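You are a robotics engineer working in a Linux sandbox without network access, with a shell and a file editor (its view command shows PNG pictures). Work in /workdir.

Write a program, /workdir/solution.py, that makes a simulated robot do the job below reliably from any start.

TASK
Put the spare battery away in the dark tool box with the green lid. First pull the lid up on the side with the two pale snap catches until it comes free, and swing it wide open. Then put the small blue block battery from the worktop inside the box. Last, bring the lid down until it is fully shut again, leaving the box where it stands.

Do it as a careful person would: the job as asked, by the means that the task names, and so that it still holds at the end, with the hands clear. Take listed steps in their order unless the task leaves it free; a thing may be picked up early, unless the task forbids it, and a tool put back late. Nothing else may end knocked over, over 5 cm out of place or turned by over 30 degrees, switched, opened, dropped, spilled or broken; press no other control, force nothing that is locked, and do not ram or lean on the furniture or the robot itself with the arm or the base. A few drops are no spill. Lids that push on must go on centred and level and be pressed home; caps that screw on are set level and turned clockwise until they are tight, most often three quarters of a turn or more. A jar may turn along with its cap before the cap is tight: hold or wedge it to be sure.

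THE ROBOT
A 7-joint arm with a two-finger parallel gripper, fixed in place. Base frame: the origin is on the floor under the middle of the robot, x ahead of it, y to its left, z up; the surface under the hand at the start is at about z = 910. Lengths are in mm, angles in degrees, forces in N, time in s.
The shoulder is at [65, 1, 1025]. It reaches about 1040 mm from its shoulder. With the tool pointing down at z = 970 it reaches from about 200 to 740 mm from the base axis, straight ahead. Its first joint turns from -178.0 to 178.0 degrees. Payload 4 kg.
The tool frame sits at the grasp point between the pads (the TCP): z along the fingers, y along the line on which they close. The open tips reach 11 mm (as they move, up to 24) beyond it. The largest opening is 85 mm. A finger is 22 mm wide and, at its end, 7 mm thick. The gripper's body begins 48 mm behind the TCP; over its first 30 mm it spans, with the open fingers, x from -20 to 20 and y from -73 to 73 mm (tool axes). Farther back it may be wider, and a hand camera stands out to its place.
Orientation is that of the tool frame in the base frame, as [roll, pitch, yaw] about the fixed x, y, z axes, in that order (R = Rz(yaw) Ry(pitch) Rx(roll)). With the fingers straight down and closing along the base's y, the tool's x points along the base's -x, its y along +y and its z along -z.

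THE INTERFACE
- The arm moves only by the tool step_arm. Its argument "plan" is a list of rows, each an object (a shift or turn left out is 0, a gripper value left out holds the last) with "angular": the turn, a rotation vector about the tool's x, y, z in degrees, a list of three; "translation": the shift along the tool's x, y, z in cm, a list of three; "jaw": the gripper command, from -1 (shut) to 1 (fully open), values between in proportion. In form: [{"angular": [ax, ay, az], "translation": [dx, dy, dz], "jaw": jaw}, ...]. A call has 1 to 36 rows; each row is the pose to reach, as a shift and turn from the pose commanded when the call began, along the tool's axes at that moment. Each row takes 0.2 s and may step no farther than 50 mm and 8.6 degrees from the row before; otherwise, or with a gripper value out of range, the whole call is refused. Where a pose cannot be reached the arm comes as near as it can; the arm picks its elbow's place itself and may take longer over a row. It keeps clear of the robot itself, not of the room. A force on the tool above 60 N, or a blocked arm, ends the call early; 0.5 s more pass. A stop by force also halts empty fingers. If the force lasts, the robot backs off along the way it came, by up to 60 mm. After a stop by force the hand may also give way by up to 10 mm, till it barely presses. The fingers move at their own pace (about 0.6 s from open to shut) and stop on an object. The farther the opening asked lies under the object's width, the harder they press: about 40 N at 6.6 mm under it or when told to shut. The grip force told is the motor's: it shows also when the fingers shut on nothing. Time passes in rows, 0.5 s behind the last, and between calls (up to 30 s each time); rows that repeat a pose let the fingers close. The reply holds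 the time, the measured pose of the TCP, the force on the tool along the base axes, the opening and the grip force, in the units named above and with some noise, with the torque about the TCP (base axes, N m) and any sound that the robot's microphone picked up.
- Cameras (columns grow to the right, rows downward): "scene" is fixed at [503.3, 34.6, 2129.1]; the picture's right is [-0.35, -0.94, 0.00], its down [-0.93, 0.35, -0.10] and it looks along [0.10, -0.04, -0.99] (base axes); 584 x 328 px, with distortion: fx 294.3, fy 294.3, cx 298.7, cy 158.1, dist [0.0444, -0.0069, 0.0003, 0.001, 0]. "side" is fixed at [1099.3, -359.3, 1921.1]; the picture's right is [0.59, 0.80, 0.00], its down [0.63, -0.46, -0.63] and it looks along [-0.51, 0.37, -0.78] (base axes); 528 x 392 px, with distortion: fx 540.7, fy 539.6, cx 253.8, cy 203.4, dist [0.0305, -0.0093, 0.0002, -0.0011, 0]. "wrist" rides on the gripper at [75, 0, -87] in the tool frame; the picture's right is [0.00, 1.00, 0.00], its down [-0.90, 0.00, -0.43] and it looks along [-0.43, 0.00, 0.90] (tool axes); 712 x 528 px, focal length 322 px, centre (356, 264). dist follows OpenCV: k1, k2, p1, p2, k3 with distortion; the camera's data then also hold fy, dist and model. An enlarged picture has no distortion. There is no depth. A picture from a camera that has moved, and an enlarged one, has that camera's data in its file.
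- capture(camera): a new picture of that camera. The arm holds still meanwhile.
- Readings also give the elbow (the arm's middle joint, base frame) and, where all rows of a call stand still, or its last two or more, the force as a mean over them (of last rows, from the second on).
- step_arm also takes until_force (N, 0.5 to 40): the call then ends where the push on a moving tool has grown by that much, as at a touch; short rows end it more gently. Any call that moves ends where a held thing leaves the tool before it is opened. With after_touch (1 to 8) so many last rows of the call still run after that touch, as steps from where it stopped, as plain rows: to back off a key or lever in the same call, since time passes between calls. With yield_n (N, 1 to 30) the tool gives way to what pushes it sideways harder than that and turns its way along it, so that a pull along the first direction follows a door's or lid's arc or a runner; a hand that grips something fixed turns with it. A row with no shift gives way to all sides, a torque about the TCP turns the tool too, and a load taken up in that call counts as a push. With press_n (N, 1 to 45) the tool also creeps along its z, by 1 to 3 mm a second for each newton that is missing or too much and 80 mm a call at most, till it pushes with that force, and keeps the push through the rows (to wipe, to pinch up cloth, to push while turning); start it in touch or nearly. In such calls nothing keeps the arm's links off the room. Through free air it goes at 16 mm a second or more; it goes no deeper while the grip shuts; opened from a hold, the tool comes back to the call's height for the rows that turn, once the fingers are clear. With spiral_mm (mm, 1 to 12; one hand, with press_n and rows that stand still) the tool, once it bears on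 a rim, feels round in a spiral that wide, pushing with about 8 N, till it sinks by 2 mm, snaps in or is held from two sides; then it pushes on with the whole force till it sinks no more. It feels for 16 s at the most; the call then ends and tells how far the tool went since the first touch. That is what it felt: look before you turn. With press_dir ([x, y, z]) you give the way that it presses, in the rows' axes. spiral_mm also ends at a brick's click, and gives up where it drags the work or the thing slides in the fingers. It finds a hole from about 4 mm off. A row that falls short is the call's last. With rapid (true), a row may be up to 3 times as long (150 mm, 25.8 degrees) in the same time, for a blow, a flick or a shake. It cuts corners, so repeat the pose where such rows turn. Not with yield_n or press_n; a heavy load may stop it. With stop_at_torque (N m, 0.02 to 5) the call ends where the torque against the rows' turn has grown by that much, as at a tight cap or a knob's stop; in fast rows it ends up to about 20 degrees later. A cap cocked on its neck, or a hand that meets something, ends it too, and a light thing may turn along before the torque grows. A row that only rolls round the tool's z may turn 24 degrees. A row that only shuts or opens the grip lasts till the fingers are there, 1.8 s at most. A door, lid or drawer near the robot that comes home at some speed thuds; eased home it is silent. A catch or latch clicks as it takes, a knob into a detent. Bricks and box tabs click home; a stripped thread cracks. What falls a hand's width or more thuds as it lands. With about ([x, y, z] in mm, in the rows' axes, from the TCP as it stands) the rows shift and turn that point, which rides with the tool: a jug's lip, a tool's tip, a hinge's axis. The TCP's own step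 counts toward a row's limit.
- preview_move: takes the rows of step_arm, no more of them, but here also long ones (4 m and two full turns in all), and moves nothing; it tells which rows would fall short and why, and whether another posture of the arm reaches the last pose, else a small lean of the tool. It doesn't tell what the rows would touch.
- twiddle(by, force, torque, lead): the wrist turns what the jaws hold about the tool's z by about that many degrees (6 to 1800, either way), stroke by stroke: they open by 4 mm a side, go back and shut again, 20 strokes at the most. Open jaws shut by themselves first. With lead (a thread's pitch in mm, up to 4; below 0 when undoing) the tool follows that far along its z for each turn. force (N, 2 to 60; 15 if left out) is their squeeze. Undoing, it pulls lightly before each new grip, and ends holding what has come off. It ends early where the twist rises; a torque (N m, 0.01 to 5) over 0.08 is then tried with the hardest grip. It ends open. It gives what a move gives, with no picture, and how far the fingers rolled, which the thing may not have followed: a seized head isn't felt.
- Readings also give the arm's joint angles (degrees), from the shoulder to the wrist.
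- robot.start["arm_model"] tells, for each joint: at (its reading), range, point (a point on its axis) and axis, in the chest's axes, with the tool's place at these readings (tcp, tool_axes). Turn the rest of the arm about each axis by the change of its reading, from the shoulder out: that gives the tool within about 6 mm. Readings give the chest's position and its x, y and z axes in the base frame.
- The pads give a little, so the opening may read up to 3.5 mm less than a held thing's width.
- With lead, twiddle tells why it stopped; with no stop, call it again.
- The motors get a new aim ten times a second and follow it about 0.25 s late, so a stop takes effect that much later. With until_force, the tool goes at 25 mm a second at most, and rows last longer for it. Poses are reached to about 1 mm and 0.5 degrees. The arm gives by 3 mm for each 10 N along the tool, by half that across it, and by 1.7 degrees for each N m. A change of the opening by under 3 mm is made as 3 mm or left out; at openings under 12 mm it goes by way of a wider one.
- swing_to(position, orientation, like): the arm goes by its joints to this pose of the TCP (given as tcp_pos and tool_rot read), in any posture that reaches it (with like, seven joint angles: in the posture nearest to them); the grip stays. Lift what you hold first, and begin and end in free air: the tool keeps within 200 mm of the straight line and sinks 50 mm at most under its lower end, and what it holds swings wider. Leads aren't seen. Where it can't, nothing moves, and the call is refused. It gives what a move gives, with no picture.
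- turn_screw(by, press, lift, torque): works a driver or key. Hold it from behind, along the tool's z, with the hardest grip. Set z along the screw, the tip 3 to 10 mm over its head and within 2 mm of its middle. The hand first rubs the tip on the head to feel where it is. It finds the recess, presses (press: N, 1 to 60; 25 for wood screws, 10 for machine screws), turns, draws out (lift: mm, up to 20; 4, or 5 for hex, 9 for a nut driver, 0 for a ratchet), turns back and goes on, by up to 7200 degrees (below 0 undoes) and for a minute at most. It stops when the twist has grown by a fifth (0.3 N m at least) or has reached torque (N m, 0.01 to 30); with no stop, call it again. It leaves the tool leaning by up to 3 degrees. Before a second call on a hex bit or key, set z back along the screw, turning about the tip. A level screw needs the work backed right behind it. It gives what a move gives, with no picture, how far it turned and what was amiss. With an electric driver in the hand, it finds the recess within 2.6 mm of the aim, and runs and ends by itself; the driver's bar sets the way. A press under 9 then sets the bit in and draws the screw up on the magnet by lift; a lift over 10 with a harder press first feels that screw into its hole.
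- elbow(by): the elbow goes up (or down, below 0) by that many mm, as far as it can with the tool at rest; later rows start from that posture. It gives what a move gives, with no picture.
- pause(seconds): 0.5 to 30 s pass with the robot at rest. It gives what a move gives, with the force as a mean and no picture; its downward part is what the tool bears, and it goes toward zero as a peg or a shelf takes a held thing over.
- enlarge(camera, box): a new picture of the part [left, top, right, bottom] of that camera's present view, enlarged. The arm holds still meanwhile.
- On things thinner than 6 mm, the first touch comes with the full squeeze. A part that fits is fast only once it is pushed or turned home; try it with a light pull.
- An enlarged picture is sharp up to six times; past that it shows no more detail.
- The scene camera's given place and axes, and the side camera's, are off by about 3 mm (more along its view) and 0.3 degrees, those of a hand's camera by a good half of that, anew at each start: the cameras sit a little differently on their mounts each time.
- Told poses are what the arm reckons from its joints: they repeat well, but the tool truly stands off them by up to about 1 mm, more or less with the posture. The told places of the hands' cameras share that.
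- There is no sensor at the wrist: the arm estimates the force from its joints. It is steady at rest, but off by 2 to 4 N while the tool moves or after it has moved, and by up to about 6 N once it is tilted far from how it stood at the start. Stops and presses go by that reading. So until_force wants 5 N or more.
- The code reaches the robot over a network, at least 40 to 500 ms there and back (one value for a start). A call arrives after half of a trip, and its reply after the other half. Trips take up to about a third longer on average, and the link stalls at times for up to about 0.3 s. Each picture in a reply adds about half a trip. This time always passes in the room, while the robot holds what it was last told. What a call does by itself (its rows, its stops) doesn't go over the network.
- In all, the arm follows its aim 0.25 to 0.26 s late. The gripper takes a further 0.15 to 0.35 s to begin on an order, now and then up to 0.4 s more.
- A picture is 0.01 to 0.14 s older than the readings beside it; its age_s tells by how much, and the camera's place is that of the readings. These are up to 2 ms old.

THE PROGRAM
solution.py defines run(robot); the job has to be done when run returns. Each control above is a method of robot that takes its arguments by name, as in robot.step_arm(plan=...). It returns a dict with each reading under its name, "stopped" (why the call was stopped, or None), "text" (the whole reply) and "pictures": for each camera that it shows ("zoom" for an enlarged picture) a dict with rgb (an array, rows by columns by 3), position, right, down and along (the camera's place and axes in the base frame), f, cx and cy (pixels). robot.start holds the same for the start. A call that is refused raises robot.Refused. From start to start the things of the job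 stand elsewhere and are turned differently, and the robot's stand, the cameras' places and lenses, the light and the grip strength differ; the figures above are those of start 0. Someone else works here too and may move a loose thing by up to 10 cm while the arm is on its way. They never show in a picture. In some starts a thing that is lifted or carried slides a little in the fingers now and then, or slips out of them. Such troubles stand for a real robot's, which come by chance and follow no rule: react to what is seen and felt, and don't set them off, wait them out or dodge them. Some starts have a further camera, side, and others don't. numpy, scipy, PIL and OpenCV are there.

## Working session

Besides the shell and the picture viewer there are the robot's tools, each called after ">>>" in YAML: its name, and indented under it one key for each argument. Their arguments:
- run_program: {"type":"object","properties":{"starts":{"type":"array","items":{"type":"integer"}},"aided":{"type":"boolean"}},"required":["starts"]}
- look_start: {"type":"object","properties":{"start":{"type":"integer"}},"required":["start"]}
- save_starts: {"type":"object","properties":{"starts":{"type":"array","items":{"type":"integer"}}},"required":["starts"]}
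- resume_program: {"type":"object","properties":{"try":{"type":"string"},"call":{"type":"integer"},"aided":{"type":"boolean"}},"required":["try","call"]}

Start 0 reads:
time_s: 0.0
tcp_pos: [373.2, -20.8, 1129.3]
tool_rot: [-180.0, 0.0, 180.0]
wrist_force: [0.0, 0.0, 0.0]
ft_torque: [0.0, 0.0, 0.0]
width: 85.1
gripper_force: 0.1
joint angles: [102.2, -28.4, 69.7, 92.8, 26.7, 97.0, 148.5]
elbow: [110.2, -189.0, 1398.1]
chest position: [-0.1, 0.0, 1024.8]
chest axes: [[1.0, 0.0, 0.0], [0.0, 1.0, 0.0], [0.0, 0.0, 1.0]]
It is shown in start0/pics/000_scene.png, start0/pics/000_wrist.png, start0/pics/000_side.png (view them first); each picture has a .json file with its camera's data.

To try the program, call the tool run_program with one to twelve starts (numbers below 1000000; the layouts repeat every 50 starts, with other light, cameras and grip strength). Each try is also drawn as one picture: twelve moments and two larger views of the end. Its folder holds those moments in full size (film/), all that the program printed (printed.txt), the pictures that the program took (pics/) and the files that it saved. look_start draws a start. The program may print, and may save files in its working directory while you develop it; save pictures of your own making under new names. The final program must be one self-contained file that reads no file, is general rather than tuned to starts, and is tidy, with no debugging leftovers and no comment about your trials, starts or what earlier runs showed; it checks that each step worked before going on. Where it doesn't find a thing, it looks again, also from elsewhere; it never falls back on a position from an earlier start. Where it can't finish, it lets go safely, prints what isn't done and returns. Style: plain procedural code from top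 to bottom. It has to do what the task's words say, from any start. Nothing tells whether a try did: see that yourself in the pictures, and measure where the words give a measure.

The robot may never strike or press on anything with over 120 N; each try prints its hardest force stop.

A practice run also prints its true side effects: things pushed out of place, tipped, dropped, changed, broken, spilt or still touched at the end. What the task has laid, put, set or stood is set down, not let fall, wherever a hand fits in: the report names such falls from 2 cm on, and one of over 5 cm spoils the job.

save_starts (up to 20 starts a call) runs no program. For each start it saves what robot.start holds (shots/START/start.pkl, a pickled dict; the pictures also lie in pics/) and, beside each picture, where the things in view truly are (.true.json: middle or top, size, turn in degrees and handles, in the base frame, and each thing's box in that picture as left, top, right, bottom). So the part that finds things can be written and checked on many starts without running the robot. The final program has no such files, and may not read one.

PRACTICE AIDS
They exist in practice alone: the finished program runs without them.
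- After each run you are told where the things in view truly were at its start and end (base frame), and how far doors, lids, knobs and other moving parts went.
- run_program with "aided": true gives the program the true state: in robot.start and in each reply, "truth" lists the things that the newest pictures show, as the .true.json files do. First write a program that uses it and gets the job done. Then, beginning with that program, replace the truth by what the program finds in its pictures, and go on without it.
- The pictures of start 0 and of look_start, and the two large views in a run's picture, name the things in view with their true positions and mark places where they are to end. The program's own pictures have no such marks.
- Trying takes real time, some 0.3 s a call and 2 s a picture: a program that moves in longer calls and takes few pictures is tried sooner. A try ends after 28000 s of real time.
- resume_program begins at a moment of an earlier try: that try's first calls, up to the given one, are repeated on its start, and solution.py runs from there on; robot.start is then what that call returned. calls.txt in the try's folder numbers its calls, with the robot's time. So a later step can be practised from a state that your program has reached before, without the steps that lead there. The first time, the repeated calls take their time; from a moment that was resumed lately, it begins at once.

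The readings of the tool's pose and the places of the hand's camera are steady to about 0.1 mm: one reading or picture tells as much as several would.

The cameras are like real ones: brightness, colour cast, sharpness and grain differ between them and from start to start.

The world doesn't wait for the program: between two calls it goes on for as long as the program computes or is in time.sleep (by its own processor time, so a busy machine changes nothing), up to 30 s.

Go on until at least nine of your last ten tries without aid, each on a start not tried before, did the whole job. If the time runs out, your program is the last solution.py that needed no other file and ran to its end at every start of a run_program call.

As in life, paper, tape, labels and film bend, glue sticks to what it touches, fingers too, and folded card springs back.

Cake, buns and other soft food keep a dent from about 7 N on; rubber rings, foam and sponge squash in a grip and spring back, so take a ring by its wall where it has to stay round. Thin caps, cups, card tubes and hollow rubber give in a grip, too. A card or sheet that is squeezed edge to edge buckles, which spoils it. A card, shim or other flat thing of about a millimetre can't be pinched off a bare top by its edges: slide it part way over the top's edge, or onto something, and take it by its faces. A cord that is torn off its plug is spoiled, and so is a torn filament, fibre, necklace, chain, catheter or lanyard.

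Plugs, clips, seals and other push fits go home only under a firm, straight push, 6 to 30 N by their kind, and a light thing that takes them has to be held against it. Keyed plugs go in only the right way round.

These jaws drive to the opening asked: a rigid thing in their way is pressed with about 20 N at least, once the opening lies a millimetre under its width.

```bash
cd /workdir; ls -laR . | head -50; cat start0/pics/*.json; nproc; free -g; python3 -c "import cv2, scipy, numpy; print(cv2.__version__, scipy.__version__, numpy.__version__)"
```

```text
.:
total 16
drwxr-xr-x  4 agent agent 4096 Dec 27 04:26 .
drwxr-xr-x 22 root  root  4096 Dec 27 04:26 ..
drwxr-xr-x  2 agent agent 4096 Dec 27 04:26 pics
drwxr-xr-x  3 agent agent 4096 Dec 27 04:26 start0

./pics:
total 8
drwxr-xr-x 2 agent agent 4096 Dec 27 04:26 .
drwxr-xr-x 4 agent agent 4096 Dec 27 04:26 ..

./start0:
total 12
drwxr-xr-x 3 agent agent 4096 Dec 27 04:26 .
drwxr-xr-x 4 agent agent 4096 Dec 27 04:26 ..
drwxr-xr-x 2 agent agent 4096 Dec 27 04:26 pics

./start0/pics:
total 1008
drwxr-xr-x 2 agent agent   4096 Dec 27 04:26 .
drwxr-xr-x 3 agent agent   4096 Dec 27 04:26 ..
-rw-r--r-- 1 agent agent    269 Jan  1  1970 000_scene.json
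-rw-r--r-- 1 agent agent 281037 Jan  1  1970 000_scene.png
-rw-r--r-- 1 agent agent    273 Jan  1  1970 000_side.json
-rw-r--r-- 1 agent agent 301355 Jan  1  1970 000_side.png
-rw-r--r-- 1 agent agent    194 Jan  1  1970 000_wrist.json
-rw-r--r-- 1 agent agent 424684 Jan  1  1970 000_wrist.png
{"position": [503.3, 34.6, 2129.1], "right": [-0.3519, -0.936, 0.0], "down": [-0.931, 0.35, -0.1033], "along": [0.0967, -0.0363, -0.9947], "f": 294.3, "cx": 298.7, "cy": 158.1, "fy": 294.3, "dist": [0.0444, -0.0069, 0.0003, 0.001, 0], "model": "radial", "age_s": 0.034}{"position": [1099.3, -359.3, 1921.1], "right": [0.5936, 0.8047, 0.0], "down": [0.626, -0.4618, -0.6283], "along": [-0.5056, 0.373, -0.7779], "f": 540.7, "cx": 253.8, "cy": 203.4, "fy": 539.6, "dist": [0.0305, -0.0093, 0.0002, -0.0011, 0], "model": "radial", "age_s": 0.04}{"position": [298.6, -21.6, 1215.9], "right": [0.0015, 1.0, 0.0006], "down": [0.9035, -0.0016, 0.4286], "along": [0.4286, -0.0001, -0.9035], "f": 322.4, "cx": 356.0, "cy": 264.0, "age_s": 0.036}2
               total        used        free      shared  buff/cache   available
Mem:               3           0           3           0           0           3
Swap:              0           0           0
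4.12.0 1.16.1 2.3.5
```

View /workdir/start0/pics/000_scene.png

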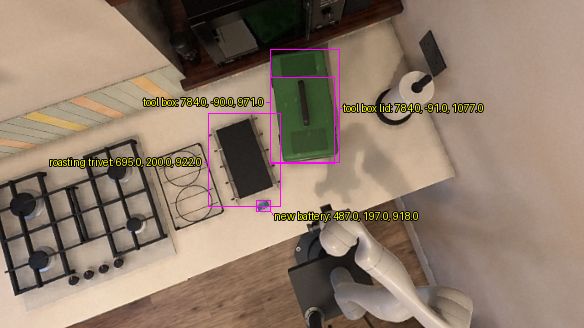

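View /workdir/start0/pics/000_wrist.png

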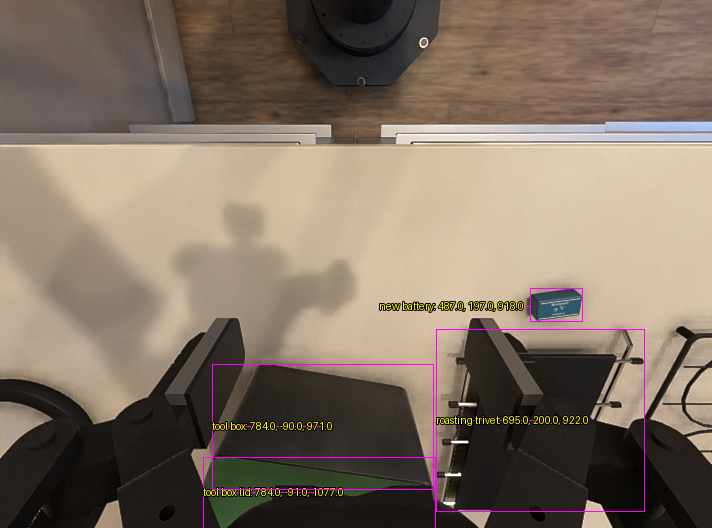

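View /workdir/start0/pics/000_side.png

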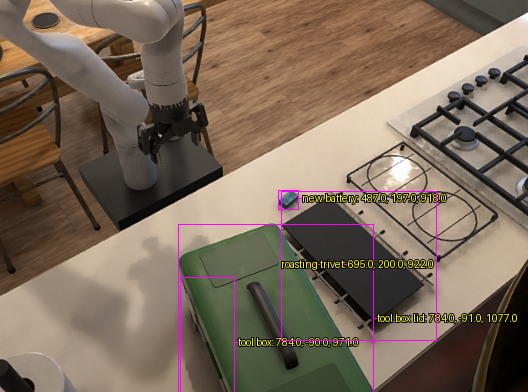

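>>> save_starts:
  starts: [0,1,2,3,4,5,6,7,8,9,10,11,12,13,14,15,16,17,18,19]

```text
shots/0: start.pkl, pics/000_scene.true.json, pics/000_wrist.true.json, pics/000_side.true.json
shots/1: start.pkl, pics/000_scene.true.json, pics/000_wrist.true.json, pics/000_side.true.json
shots/2: start.pkl, pics/000_scene.true.json, pics/000_wrist.true.json, pics/000_side.true.json
shots/3: start.pkl, pics/000_scene.true.json, pics/000_wrist.true.json, pics/000_side.true.json
shots/4: start.pkl, pics/000_scene.true.json, pics/000_wrist.true.json, pics/000_side.true.json
shots/5: start.pkl, pics/000_scene.true.json, pics/000_wrist.true.json, pics/000_side.true.json
shots/6: start.pkl, pics/000_scene.true.json, pics/000_wrist.true.json, pics/000_side.true.json
shots/7: start.pkl, pics/000_scene.true.json, pics/000_wrist.true.json, pics/000_side.true.json
shots/8: start.pkl, pics/000_scene.true.json, pics/000_wrist.true.json, pics/000_side.true.json
shots/9: start.pkl, pics/000_scene.true.json, pics/000_wrist.true.json, pics/000_side.true.json
shots/10: start.pkl, pics/000_scene.true.json, pics/000_wrist.true.json, pics/000_side.true.json
shots/11: start.pkl, pics/000_scene.true.json, pics/000_wrist.true.json, pics/000_side.true.json
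shots/12: start.pkl, pics/000_scene.true.json, pics/000_wrist.true.json, pics/000_side.true.json
shots/13: start.pkl, pics/000_scene.true.json, pics/000_wrist.true.json, pics/000_side.true.json
shots/14: start.pkl, pics/000_scene.true.json, pics/000_wrist.true.json, pics/000_side.true.json
shots/15: start.pkl, pics/000_scene.true.json, pics/000_wrist.true.json, pics/000_side.true.json
shots/16: start.pkl, pics/000_scene.true.json, pics/000_wrist.true.json, pics/000_side.true.json
shots/17: start.pkl, pics/000_scene.true.json, pics/000_wrist.true.json, pics/000_side.true.json
shots/18: start.pkl, pics/000_scene.true.json, pics/000_wrist.true.json, pics/000_side.true.json
shots/19: start.pkl, pics/000_scene.true.json, pics/000_wrist.true.json, pics/000_side.true.json
```

>>> look_start:
  start: 1

```text
time_s: 0.0
tcp_pos: [373.4, -14.2, 1129.1]
tool_rot: [-180.0, 0.0, 180.0]
wrist_force: [0.0, 0.0, 0.0]
ft_torque: [0.0, 0.0, 0.0]
width: 85.2
gripper_force: 0.0
joint angles: [102.8, -27.8, 70.0, 92.9, 26.2, 96.6, 148.1]
elbow: [111.9, -184.0, 1399.9]
chest position: [0.0, -0.0, 1024.7]
chest axes: [[1.0, 0.0, 0.0], [0.0, 1.0, 0.0], [0.0, 0.0, 1.0]]
pictures: runs/002_start1/pics/000_scene.png, runs/002_start1/pics/000_wrist.png, runs/002_start1/pics/000_side.png
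```

```bash
cd /workdir; ls shots/0 shots/0/pics; cat shots/0/pics/000_scene.true.json; echo; python3 -c "
import pickle
s=pickle.load(open('shots/0/start.pkl','rb'))
for k,v in s.items():
    if k=='pictures':
        for c,p in v.items(): print(c,{a:(b.shape if a=='rgb' else b) for a,b in p.items()})
    else: print(k,repr(v))
"
```

```text
shots/0:
pics
start.pkl

shots/0/pics:
000_scene.json
000_scene.png
000_scene.true.json
000_side.json
000_side.png
000_side.true.json
000_wrist.json
000_wrist.png
000_wrist.true.json
{"time_s": 0.0, "things": [{"name": "tool box lid", "centre": [784.0, -91.0, 1077.0], "handles": [[760.0, -194.0, 1040.0]], "moves": "turns", "axis": [-0.98, 0.22, 0.0], "pivot": [807.0, 13.0, 1034.0], "now": -0.0, "shut_open": [0.0, 105.0], "box": [270, 49, 339, 162]}, {"name": "new battery", "centre": [487.0, 197.0, 918.0], "size": [49.0, 26.0, 17.0], "yaw": 100.0, "tilt": 0, "foot_top_z": [910.0, 927.0], "box": [256, 200, 270, 211]}, {"name": "tool box", "centre": [784.0, -90.0, 971.0], "size": [400.0, 208.0, 123.0], "yaw": -13.0, "tilt": 0, "foot_top_z": [910.0, 1033.0], "box": [270, 77, 334, 163]}, {"name": "roasting trivet", "centre": [695.0, 200.0, 922.0], "size": [182.0, 348.0, 27.0], "yaw": -90.0, "tilt": 0, "foot_top_z": [909.0, 936.0], "box": [208, 113, 280, 206]}]}
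stopped None
text 'time_s: 0.0\ntcp_pos: [373.2, -20.8, 1129.3]\ntool_rot: [-180.0, 0.0, 180.0]\nwrist_force: [0.0, 0.0, 0.0]\nft_torque: [0.0, 0.0, 0.0]\nwidth: 85.1\ngripper_force: 0.1\njoint angles: [102.2, -28.4, 69.7, 92.8, 26.7, 97.0, 148.5]\nelbow: [110.2, -189.0, 1398.1]\nchest position: [-0.1, 0.0, 1024.8]\nchest axes: [[1.0, 0.0, 0.0], [0.0, 1.0, 0.0], [0.0, 0.0, 1.0]]'
time_s 0.0
tcp_pos [373.2, -20.8, 1129.3]
tool_rot [-180.0, 0.0, 180.0]
wrist_force [0.0, 0.0, 0.0]
ft_torque [0.0, 0.0, 0.0]
width 85.1
gripper_force 0.1
joint angles [102.2, -28.4, 69.7, 92.8, 26.7, 97.0, 148.5]
elbow [110.2, -189.0, 1398.1]
chest position [-0.1, 0.0, 1024.8]
chest axes [[1.0, 0.0, 0.0], [0.0, 1.0, 0.0], [0.0, 0.0, 1.0]]
scene {'position': array([ 503.3,   34.6, 2129.1]), 'right': array([-0.3519, -0.936 ,  0.    ]), 'down': array([-0.931 ,  0.35  , -0.1033]), 'along': array([ 0.0967, -0.0363, -0.9947]), 'f': 294.3, 'cx': 298.7, 'cy': 158.1, 'fy': 294.3, 'dist': array([ 0.0444, -0.0069,  0.0003,  0.001 ,  0.    ]), 'model': 'radial', 'age_s': 0.034, 'rgb': (328, 584, 3)}
wrist {'position': array([ 298.6,  -21.6, 1215.9]), 'right': array([1.5e-03, 1.0e+00, 6.0e-04]), 'down': array([ 0.9035, -0.0016,  0.4286]), 'along': array([ 4.286e-01, -1.000e-04, -9.035e-01]), 'f': 322.4, 'cx': 356.0, 'cy': 264.0, 'age_s': 0.036, 'rgb': (528, 712, 3)}
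side {'position': array([1099.3, -359.3, 1921.1]), 'right': array([0.5936, 0.8047, 0.    ]), 'down': array([ 0.626 , -0.4618, -0.6283]), 'along': array([-0.5056,  0.373 , -0.7779]), 'f': 540.7, 'cx': 253.8, 'cy': 203.4, 'fy': 539.6, 'dist': array([ 0.0305, -0.0093,  0.0002, -0.0011,  0.    ]), 'model': 'radial', 'age_s': 0.04, 'rgb': (392, 528, 3)}
arm_model {'at': [102.17, -28.42, 69.75, 92.82, 26.71, 96.95, 148.52], 'range': [[-175.0, 175.0], [-126.0, 126.0], [-175.0, 175.0], [2.0, 145.0], [-175.0, 175.0], [-117.0, 117.0], [-175.0, 175.0]], 'point': [[60.0, 0.0, -128.4], [65.3, 1.1, 0.0], [92.6, -95.4, 185.0], [110.4, -188.6, 372.9], [283.7, -76.0, 401.0], [373.3, -21.1, 413.9], [373.2, -20.8, 246.4]], 'axis': [[0.0, 0.0, 1.0], [-0.9775, -0.2108, 0.0], [-0.1003, 0.4652, -0.8795], [-0.5123, 0.7336, 0.4465], [-0.847, -0.5176, -0.1213], [-0.5215, 0.8532, 0.0004], [0.0, -0.0005, 1.0]], 'slides': [False, False, False, False, False, False, False], 'tcp': [373.2, -20.7, 104.4], 'tool_axes': [[-1.0, 0.0008, 0.0], [0.0008, 1.0, 0.0005], [0.0, 0.0005, -1.0]]}
```

>>> save_starts:
  starts: [20,21,22,23,24,25,26,27,28,29]

```text
shots/20: start.pkl, pics/000_scene.true.json, pics/000_wrist.true.json, pics/000_side.true.json
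shots/21: start.pkl, pics/000_scene.true.json, pics/000_wrist.true.json, pics/000_side.true.json
shots/22: start.pkl, pics/000_scene.true.json, pics/000_wrist.true.json, pics/000_side.true.json
shots/23: start.pkl, pics/000_scene.true.json, pics/000_wrist.true.json, pics/000_side.true.json
shots/24: start.pkl, pics/000_scene.true.json, pics/000_wrist.true.json, pics/000_side.true.json
shots/25: start.pkl, pics/000_scene.true.json, pics/000_wrist.true.json, pics/000_side.true.json
shots/26: start.pkl, pics/000_scene.true.json, pics/000_wrist.true.json, pics/000_side.true.json
shots/27: start.pkl, pics/000_scene.true.json, pics/000_wrist.true.json, pics/000_side.true.json
shots/28: start.pkl, pics/000_scene.true.json, pics/000_wrist.true.json, pics/000_side.true.json
shots/29: start.pkl, pics/000_scene.true.json, pics/000_wrist.true.json, pics/000_side.true.json
```

```bash
cd /workdir; mkdir -p dev; cat > dev/summ.py <<'E'
import pickle, json, numpy as np, glob
for i in range(30):
    s=pickle.load(open(f'shots/{i}/start.pkl','rb'))
    th={}
    for c in ['scene','side','wrist']:
        try:
            for t in json.load(open(f'shots/{i}/pics/000_{c}.true.json'))['things']: th.setdefault(t['name'],t)
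        except FileNotFoundError: pass
    b=th['tool box']; l=th['tool box lid']; n=th.get('new battery',{})
    print(i, s['tcp_pos'], s['chest position'][2], 'box',b['centre'],b['size'],b['yaw'],'H',l['handles'],'piv',l['pivot'],l['shut_open'],l['centre'][2],'bat',n.get('centre'),n.get('size'),n.get('yaw'), [k for k in th if k not in('tool box','tool box lid','new battery')], list(s['pictures']))
E
python3 dev/summ.py
python3 -c "
from PIL import Image
for c,(w,h) in {'scene':(584,328)}.items():
  for k in range(2):
    im=Image.new('RGB',(w*3,h*5))
    for j in range(15):
        i=k*15+j
        a=Image.open(f'shots/{i}/pics/000_{c}.png'); print(a.size,end='')
        im.paste(a,((j%3)*w,(j//3)*h))
    im.save(f'dev/m_{c}{k}.png')
"
```

```text
0 [373.2, -20.8, 1129.3] 1024.8 box [784.0, -90.0, 971.0] [400.0, 208.0, 123.0] -13.0 H [[760.0, -194.0, 1040.0]] piv [807.0, 13.0, 1034.0] [0.0, 105.0] 1077.0 bat [487.0, 197.0, 918.0] [49.0, 26.0, 17.0] 100.0 ['roasting trivet'] ['scene', 'wrist', 'side']
1 [373.4, -14.2, 1129.1] 1024.7 box [780.0, -86.0, 971.0] [400.0, 208.0, 123.0] 16.0 H [[810.0, -189.0, 1040.0]] piv [750.0, 16.0, 1034.0] [0.0, 105.0] 1077.0 bat [477.0, 250.0, 918.0] [49.0, 26.0, 17.0] -133.0 [] ['scene', 'wrist', 'side']
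2 [371.8, -36.3, 1129.3] 1024.8 box [680.0, -106.0, 971.0] [400.0, 208.0, 123.0] 5.0 H [[689.0, -213.0, 1040.0]] piv [671.0, 0.0, 1034.0] [0.0, 105.0] 1077.0 bat [571.0, 108.0, 918.0] [49.0, 26.0, 17.0] 63.0 ['utensil drawer'] ['scene', 'wrist', 'side']
3 [373.6, -6.8, 1129.3] 1024.8 box [585.0, -70.0, 971.0] [400.0, 208.0, 123.0] 135.0 H [[661.0, 5.0, 1040.0]] piv [510.0, -144.0, 1034.0] [0.0, 105.0] 1077.0 bat [547.0, 258.0, 918.0] [49.0, 26.0, 17.0] 148.0 [] ['scene', 'wrist', 'side']
4 [370.5, 35.6, 1129.1] 1024.8 box [500.0, -240.0, 971.0] [400.0, 208.0, 123.0] -100.0 H [[395.0, -222.0, 1040.0]] piv [604.0, -258.0, 1034.0] [0.0, 105.0] 1077.0 bat [431.0, 21.0, 918.0] [49.0, 26.0, 17.0] 143.0 [] ['scene', 'wrist', 'side']
5 [371.9, -41.7, 1129.3] 1024.8 box [751.0, -143.0, 971.0] [400.0, 208.0, 123.0] -27.0 H [[702.0, -238.0, 1040.0]] piv [799.0, -49.0, 1034.0] [0.0, 105.0] 1077.0 bat [456.0, 178.0, 918.0] [49.0, 26.0, 17.0] 175.0 [] ['scene', 'wrist', 'side']
6 [490.7, -91.2, 1128.9] 1024.8 box [796.0, -158.0, 971.0] [400.0, 208.0, 123.0] 152.0 H [[846.0, -64.0, 1040.0]] piv [746.0, -252.0, 1034.0] [0.0, 105.0] 1077.0 bat [528.0, -120.0, 918.0] [49.0, 26.0, 17.0] 27.0 ['roasting trivet', 'utensil drawer'] ['scene', 'wrist', 'side']
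7 [370.2, -53.6, 1129.3] 1024.6 box [824.0, -146.0, 971.0] [400.0, 208.0, 123.0] -167.0 H [[799.0, -42.0, 1040.0]] piv [849.0, -249.0, 1034.0] [0.0, 105.0] 1077.0 bat [450.0, -15.0, 918.0] [49.0, 26.0, 17.0] -69.0 [] ['scene', 'wrist', 'side']
8 [486.4, 97.9, 1129.4] 1024.8 box [659.0, -225.0, 971.0] [400.0, 208.0, 123.0] -12.0 H [[637.0, -330.0, 1040.0]] piv [680.0, -121.0, 1034.0] [0.0, 105.0] 1077.0 bat [631.0, 35.0, 918.0] [49.0, 26.0, 17.0] -57.0 ['roasting trivet', 'cutlery drawer'] ['scene', 'wrist', 'side']
9 [370.5, -48.7, 1129.1] 1024.8 box [668.0, -155.0, 971.0] [400.0, 208.0, 123.0] -154.0 H [[621.0, -59.0, 1040.0]] piv [714.0, -250.0, 1034.0] [0.0, 105.0] 1077.0 bat [443.0, 176.0, 918.0] [49.0, 26.0, 17.0] -54.0 [] ['scene', 'wrist', 'side']
10 [492.6, -78.9, 1129.3] 1024.8 box [491.0, -167.0, 971.0] [400.0, 208.0, 123.0] -85.0 H [[384.0, -176.0, 1040.0]] piv [597.0, -158.0, 1034.0] [0.0, 105.0] 1077.0 bat [413.0, 267.0, 918.0] [49.0, 26.0, 17.0] 6.0 ['utensil drawer', 'roasting trivet'] ['scene', 'wrist', 'side']
11 [371.4, -42.3, 1129.4] 1024.7 box [752.0, -150.0, 971.0] [400.0, 208.0, 123.0] 164.0 H [[781.0, -47.0, 1040.0]] piv [723.0, -252.0, 1034.0] [0.0, 105.0] 1077.0 bat [488.0, 170.0, 918.0] [49.0, 26.0, 17.0] -20.0 [] ['scene', 'wrist', 'side']
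12 [373.4, -10.9, 1129.0] 1024.6 box [529.0, -40.0, 971.0] [400.0, 208.0, 123.0] 5.0 H [[538.0, -147.0, 1040.0]] piv [520.0, 66.0, 1034.0] [0.0, 105.0] 1077.0 bat [537.0, 124.0, 918.0] [49.0, 26.0, 17.0] -152.0 [] ['scene', 'wrist', 'side']
13 [487.0, -107.9, 1129.2] 1024.8 box [707.0, -200.0, 971.0] [400.0, 208.0, 123.0] -176.0 H [[700.0, -93.0, 1040.0]] piv [714.0, -306.0, 1034.0] [0.0, 105.0] 1077.0 bat [571.0, -29.0, 918.0] [49.0, 26.0, 17.0] -51.0 ['roasting trivet', 'utensil drawer'] ['scene', 'wrist', 'side']
14 [372.1, -33.2, 1129.3] 1024.7 box [548.0, -117.0, 971.0] [400.0, 208.0, 123.0] 8.0 H [[563.0, -223.0, 1040.0]] piv [533.0, -12.0, 1034.0] [0.0, 105.0] 1077.0 bat [402.0, 248.0, 918.0] [49.0, 26.0, 17.0] -158.0 ['roasting trivet'] ['scene', 'wrist', 'side']
15 [371.5, -40.5, 1129.3] 1024.8 box [862.0, -151.0, 971.0] [400.0, 208.0, 123.0] -1.0 H [[860.0, -258.0, 1040.0]] piv [864.0, -45.0, 1034.0] [0.0, 105.0] 1077.0 bat [579.0, 165.0, 918.0] [49.0, 26.0, 17.0] 138.0 [] ['scene', 'wrist', 'side']
16 [373.5, -11.8, 1129.3] 1024.8 box [757.0, -95.0, 971.0] [400.0, 208.0, 123.0] 156.0 H [[800.0, 3.0, 1040.0]] piv [714.0, -192.0, 1034.0] [0.0, 105.0] 1077.0 bat [453.0, 286.0, 918.0] [49.0, 26.0, 17.0] -130.0 ['utensil drawer'] ['scene', 'wrist', 'side']
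17 [374.4, -9.5, 1130.3] 1024.7 box [741.0, -114.0, 971.0] [400.0, 208.0, 123.0] -150.0 H [[687.0, -21.0, 1040.0]] piv [794.0, -206.0, 1034.0] [0.0, 105.0] 1077.0 bat [451.0, 400.0, 918.0] [49.0, 26.0, 17.0] 9.0 [] ['scene', 'wrist', 'side']
18 [492.3, -81.3, 1129.3] 1024.7 box [824.0, -171.0, 971.0] [400.0, 208.0, 123.0] 12.0 H [[847.0, -276.0, 1040.0]] piv [802.0, -67.0, 1034.0] [0.0, 105.0] 1077.0 bat [605.0, 12.0, 918.0] [49.0, 26.0, 17.0] -95.0 ['roasting trivet'] ['scene', 'wrist', 'side']
19 [371.3, 25.9, 1128.9] 1024.9 box [642.0, 23.0, 971.0] [400.0, 208.0, 123.0] -1.0 H [[640.0, -84.0, 1040.0]] piv [644.0, 129.0, 1034.0] [0.0, 105.0] 1077.0 bat [445.0, 217.0, 918.0] [49.0, 26.0, 17.0] -93.0 ['roasting trivet'] ['scene', 'wrist', 'side']
20 [371.3, -37.7, 1129.7] 1024.7 box [682.0, -122.0, 971.0] [400.0, 208.0, 123.0] 31.0 H [[737.0, -214.0, 1040.0]] piv [627.0, -31.0, 1034.0] [0.0, 105.0] 1077.0 bat [408.0, 166.0, 918.0] [49.0, 26.0, 17.0] -18.0 [] ['scene', 'wrist', 'side']
21 [373.7, -2.5, 1129.4] 1024.9 box [788.0, -61.0, 971.0] [400.0, 208.0, 123.0] 165.0 H [[815.0, 43.0, 1040.0]] piv [761.0, -164.0, 1034.0] [0.0, 105.0] 1077.0 bat [396.0, 264.0, 918.0] [49.0, 26.0, 17.0] 176.0 [] ['scene', 'wrist', 'side']
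22 [487.3, -106.3, 1129.2] 1024.8 box [725.0, -208.0, 971.0] [400.0, 208.0, 123.0] 17.0 H [[756.0, -310.0, 1040.0]] piv [695.0, -106.0, 1034.0] [0.0, 105.0] 1077.0 bat [545.0, 27.0, 918.0] [49.0, 26.0, 17.0] -126.0 ['kitchen roll', 'roasting trivet'] ['scene', 'wrist', 'side']
23 [373.3, 0.7, 1129.0] 1024.8 box [811.0, -94.0, 971.0] [400.0, 208.0, 123.0] -175.0 H [[802.0, 13.0, 1040.0]] piv [820.0, -200.0, 1034.0] [0.0, 105.0] 1077.0 bat [465.0, 436.0, 918.0] [49.0, 26.0, 17.0] 179.0 [] ['scene', 'wrist', 'side']
24 [489.0, 85.9, 1129.3] 1025.0 box [604.0, -221.0, 971.0] [400.0, 208.0, 123.0] -15.0 H [[577.0, -325.0, 1040.0]] piv [631.0, -118.0, 1034.0] [0.0, 105.0] 1077.0 bat [643.0, -18.0, 918.0] [49.0, 26.0, 17.0] 95.0 ['roasting trivet', 'wire trivet'] ['scene', 'wrist', 'side']
25 [492.5, -79.5, 1128.8] 1024.8 box [766.0, -160.0, 971.0] [400.0, 208.0, 123.0] -5.0 H [[757.0, -267.0, 1040.0]] piv [775.0, -54.0, 1034.0] [0.0, 105.0] 1077.0 bat [699.0, 10.0, 918.0] [49.0, 26.0, 17.0] 155.0 ['utensil drawer'] ['scene', 'wrist', 'side']
26 [372.1, -33.6, 1129.4] 1024.9 box [667.0, -150.0, 971.0] [400.0, 208.0, 123.0] 165.0 H [[694.0, -47.0, 1040.0]] piv [640.0, -253.0, 1034.0] [0.0, 105.0] 1077.0 bat [455.0, 303.0, 918.0] [49.0, 26.0, 17.0] -35.0 ['utensil drawer'] ['scene', 'wrist', 'side']
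27 [372.5, -37.8, 1129.4] 1024.9 box [772.0, -107.0, 971.0] [400.0, 208.0, 123.0] 180.0 H [[773.0, 0.0, 1040.0]] piv [771.0, -213.0, 1034.0] [0.0, 105.0] 1077.0 bat [549.0, 42.0, 918.0] [49.0, 26.0, 17.0] 163.0 [] ['scene', 'wrist', 'side']
28 [492.2, -81.8, 1129.5] 1024.6 box [557.0, -175.0, 971.0] [400.0, 208.0, 123.0] 10.0 H [[576.0, -280.0, 1040.0]] piv [538.0, -71.0, 1034.0] [0.0, 105.0] 1077.0 bat [367.0, 254.0, 918.0] [49.0, 26.0, 17.0] 175.0 ['roasting trivet', 'kitchen roll'] ['scene', 'wrist', 'side']
29 [492.4, -78.3, 1129.6] 1024.7 box [599.0, -173.0, 971.0] [400.0, 208.0, 123.0] 23.0 H [[641.0, -271.0, 1040.0]] piv [558.0, -75.0, 1034.0] [0.0, 105.0] 1077.0 bat [475.0, 215.0, 918.0] [49.0, 26.0, 17.0] 151.0 ['roasting trivet'] ['scene', 'wrist', 'side']
(584, 328)(584, 328)(584, 328)(584, 328)(584, 328)(584, 328)(584, 328)(584, 328)(584, 328)(584, 328)(584, 328)(584, 328)(584, 328)(584, 328)(584, 328)(584, 328)(584, 328)(584, 328)(584, 328)(584, 328)(584, 328)(584, 328)(584, 328)(584, 328)(584, 328)(584, 328)(584, 328)(584, 328)(584, 328)(584, 328)
```

View /workdir/dev/m_scene0.png

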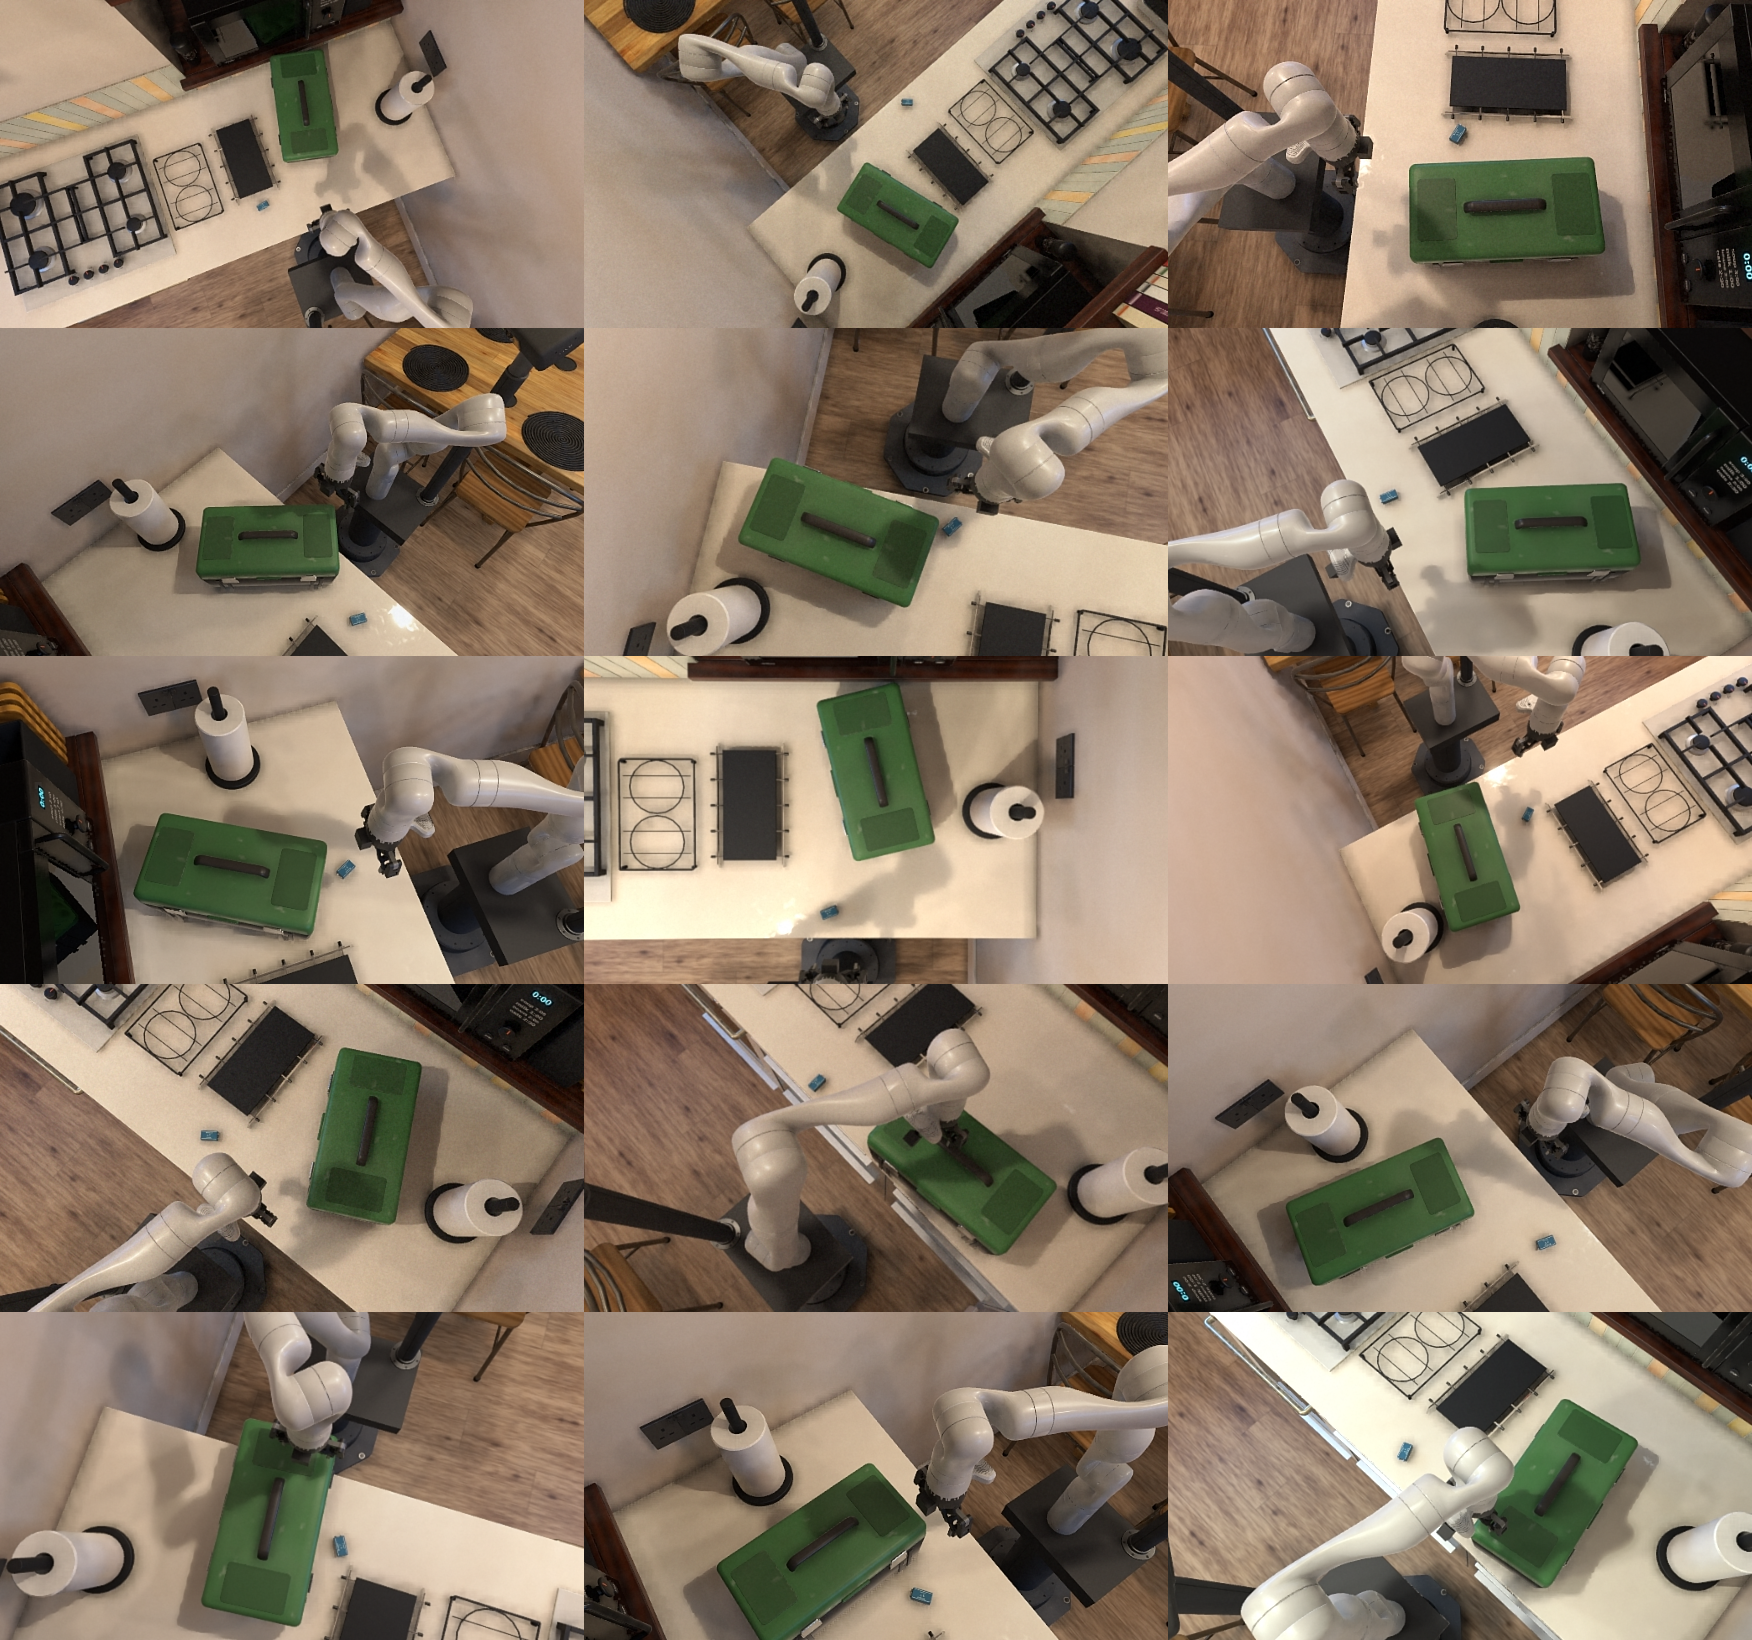

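View /workdir/dev/m_scene1.png

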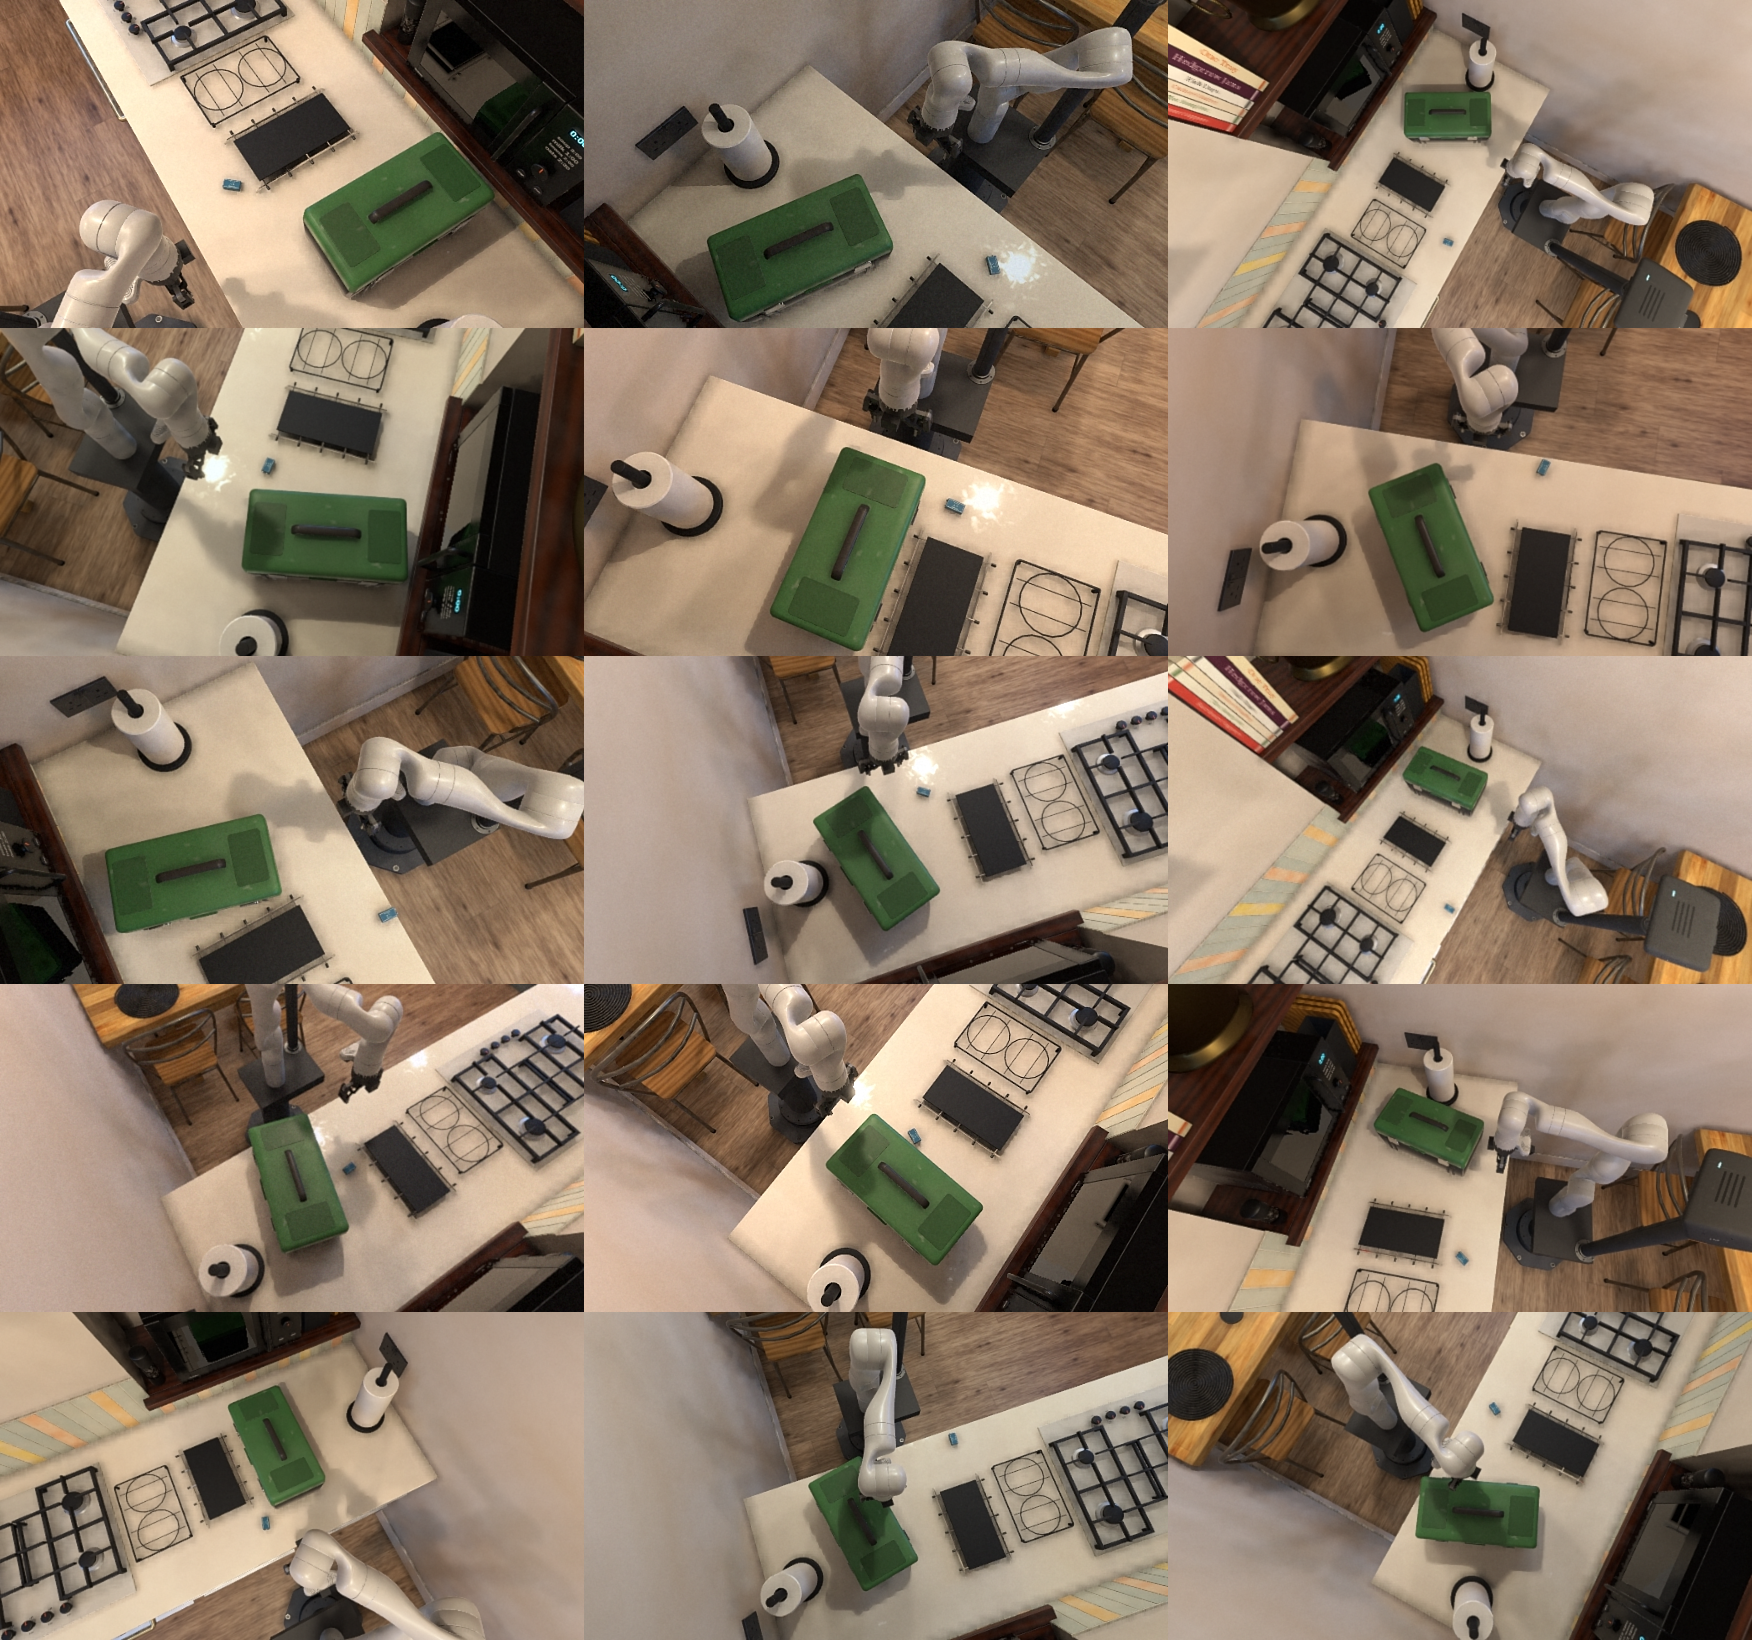

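```bash
cd /workdir; python3 -c "
from PIL import Image
w,h=528,392
im=Image.new('RGB',(w*3,h*4))
for j in range(12):
    a=Image.open(f'shots/{j}/pics/000_side.png')
    im.paste(a,((j%3)*w,(j//3)*h))
im.save(f'dev/m_side0.png')
"; cat shots/22/pics/000_scene.true.json; echo; cat shots/28/pics/000_scene.true.json; echo; cat shots/8/pics/000_scene.true.json
```

```text
{"time_s": 0.0, "things": [{"name": "tool box lid", "centre": [725.0, -209.0, 1077.0], "handles": [[756.0, -310.0, 1040.0]], "moves": "turns", "axis": [-0.96, -0.29, 0.0], "pivot": [695.0, -106.0, 1034.0], "now": -0.0, "shut_open": [0.0, 105.0], "box": [229, 130, 356, 276]}, {"name": "new battery", "centre": [545.0, 27.0, 918.0], "size": [49.0, 26.0, 17.0], "yaw": -126.0, "tilt": 0, "foot_top_z": [910.0, 927.0], "box": [332, 131, 347, 142]}, {"name": "tool box", "centre": [725.0, -208.0, 971.0], "size": [400.0, 208.0, 123.0], "yaw": 17.0, "tilt": 0, "foot_top_z": [910.0, 1033.0]}, {"name": "kitchen roll", "centre": [730.0, -460.0, 1042.0], "size": [120.0, 114.0, 228.0], "yaw": -90.0, "tilt": 0, "foot_top_z": [928.0, 1156.0], "box": [179, 204, 239, 250]}, {"name": "roasting trivet", "centre": [745.0, 200.0, 922.0], "size": [182.0, 348.0, 27.0], "yaw": -90.0, "tilt": 0, "foot_top_z": [909.0, 936.0], "box": [363, 122, 451, 229]}]}
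{"time_s": 0.0, "things": [{"name": "tool box lid", "centre": [557.0, -176.0, 1077.0], "handles": [[576.0, -280.0, 1040.0]], "moves": "turns", "axis": [-0.98, -0.18, 0.0], "pivot": [538.0, -71.0, 1034.0], "now": -0.0, "shut_open": [0.0, 105.0], "box": [224, 144, 334, 280]}, {"name": "new battery", "centre": [367.0, 254.0, 918.0], "size": [49.0, 26.0, 17.0], "yaw": 175.0, "tilt": 0, "foot_top_z": [910.0, 927.0], "box": [364, 121, 374, 134]}, {"name": "tool box", "centre": [557.0, -175.0, 971.0], "size": [400.0, 208.0, 123.0], "yaw": 10.0, "tilt": 0, "foot_top_z": [910.0, 1033.0]}, {"name": "roasting trivet", "centre": [695.0, 200.0, 922.0], "size": [182.0, 348.0, 27.0], "yaw": -90.0, "tilt": 0, "foot_top_z": [909.0, 936.0], "box": [348, 161, 430, 265]}, {"name": "kitchen roll", "centre": [680.0, -460.0, 1042.0], "size": [120.0, 114.0, 228.0], "yaw": -90.0, "tilt": 0, "foot_top_z": [928.0, 1156.0], "box": [176, 250, 233, 305]}]}
{"time_s": 0.0, "things": [{"name": "tool box lid", "centre": [659.0, -226.0, 1077.0], "handles": [[637.0, -330.0, 1040.0]], "moves": "turns", "axis": [-0.98, 0.2, 0.0], "pivot": [680.0, -121.0, 1034.0], "now": -0.0, "shut_open": [0.0, 105.0], "box": [246, 126, 352, 277]}, {"name": "new battery", "centre": [631.0, 35.0, 918.0], "size": [49.0, 26.0, 17.0], "yaw": -57.0, "tilt": 0, "foot_top_z": [910.0, 927.0], "box": [353, 151, 366, 166]}, {"name": "tool box", "centre": [659.0, -225.0, 971.0], "size": [400.0, 208.0, 123.0], "yaw": -12.0, "tilt": 0, "foot_top_z": [910.0, 1033.0]}, {"name": "roasting trivet", "centre": [795.0, 200.0, 922.0], "size": [182.0, 348.0, 27.0], "yaw": -90.0, "tilt": 0, "foot_top_z": [909.0, 936.0], "box": [377, 123, 481, 236]}, {"name": "cutlery drawer", "centre": [665.0, 279.0, 800.0], "handles": [[427.0, 279.0, 877.0]], "moves":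 "slides", "axis": [-1.0, 0.0, 0.0], "now": 0.0, "shut_open": [0.0, 430.0]}]}
```

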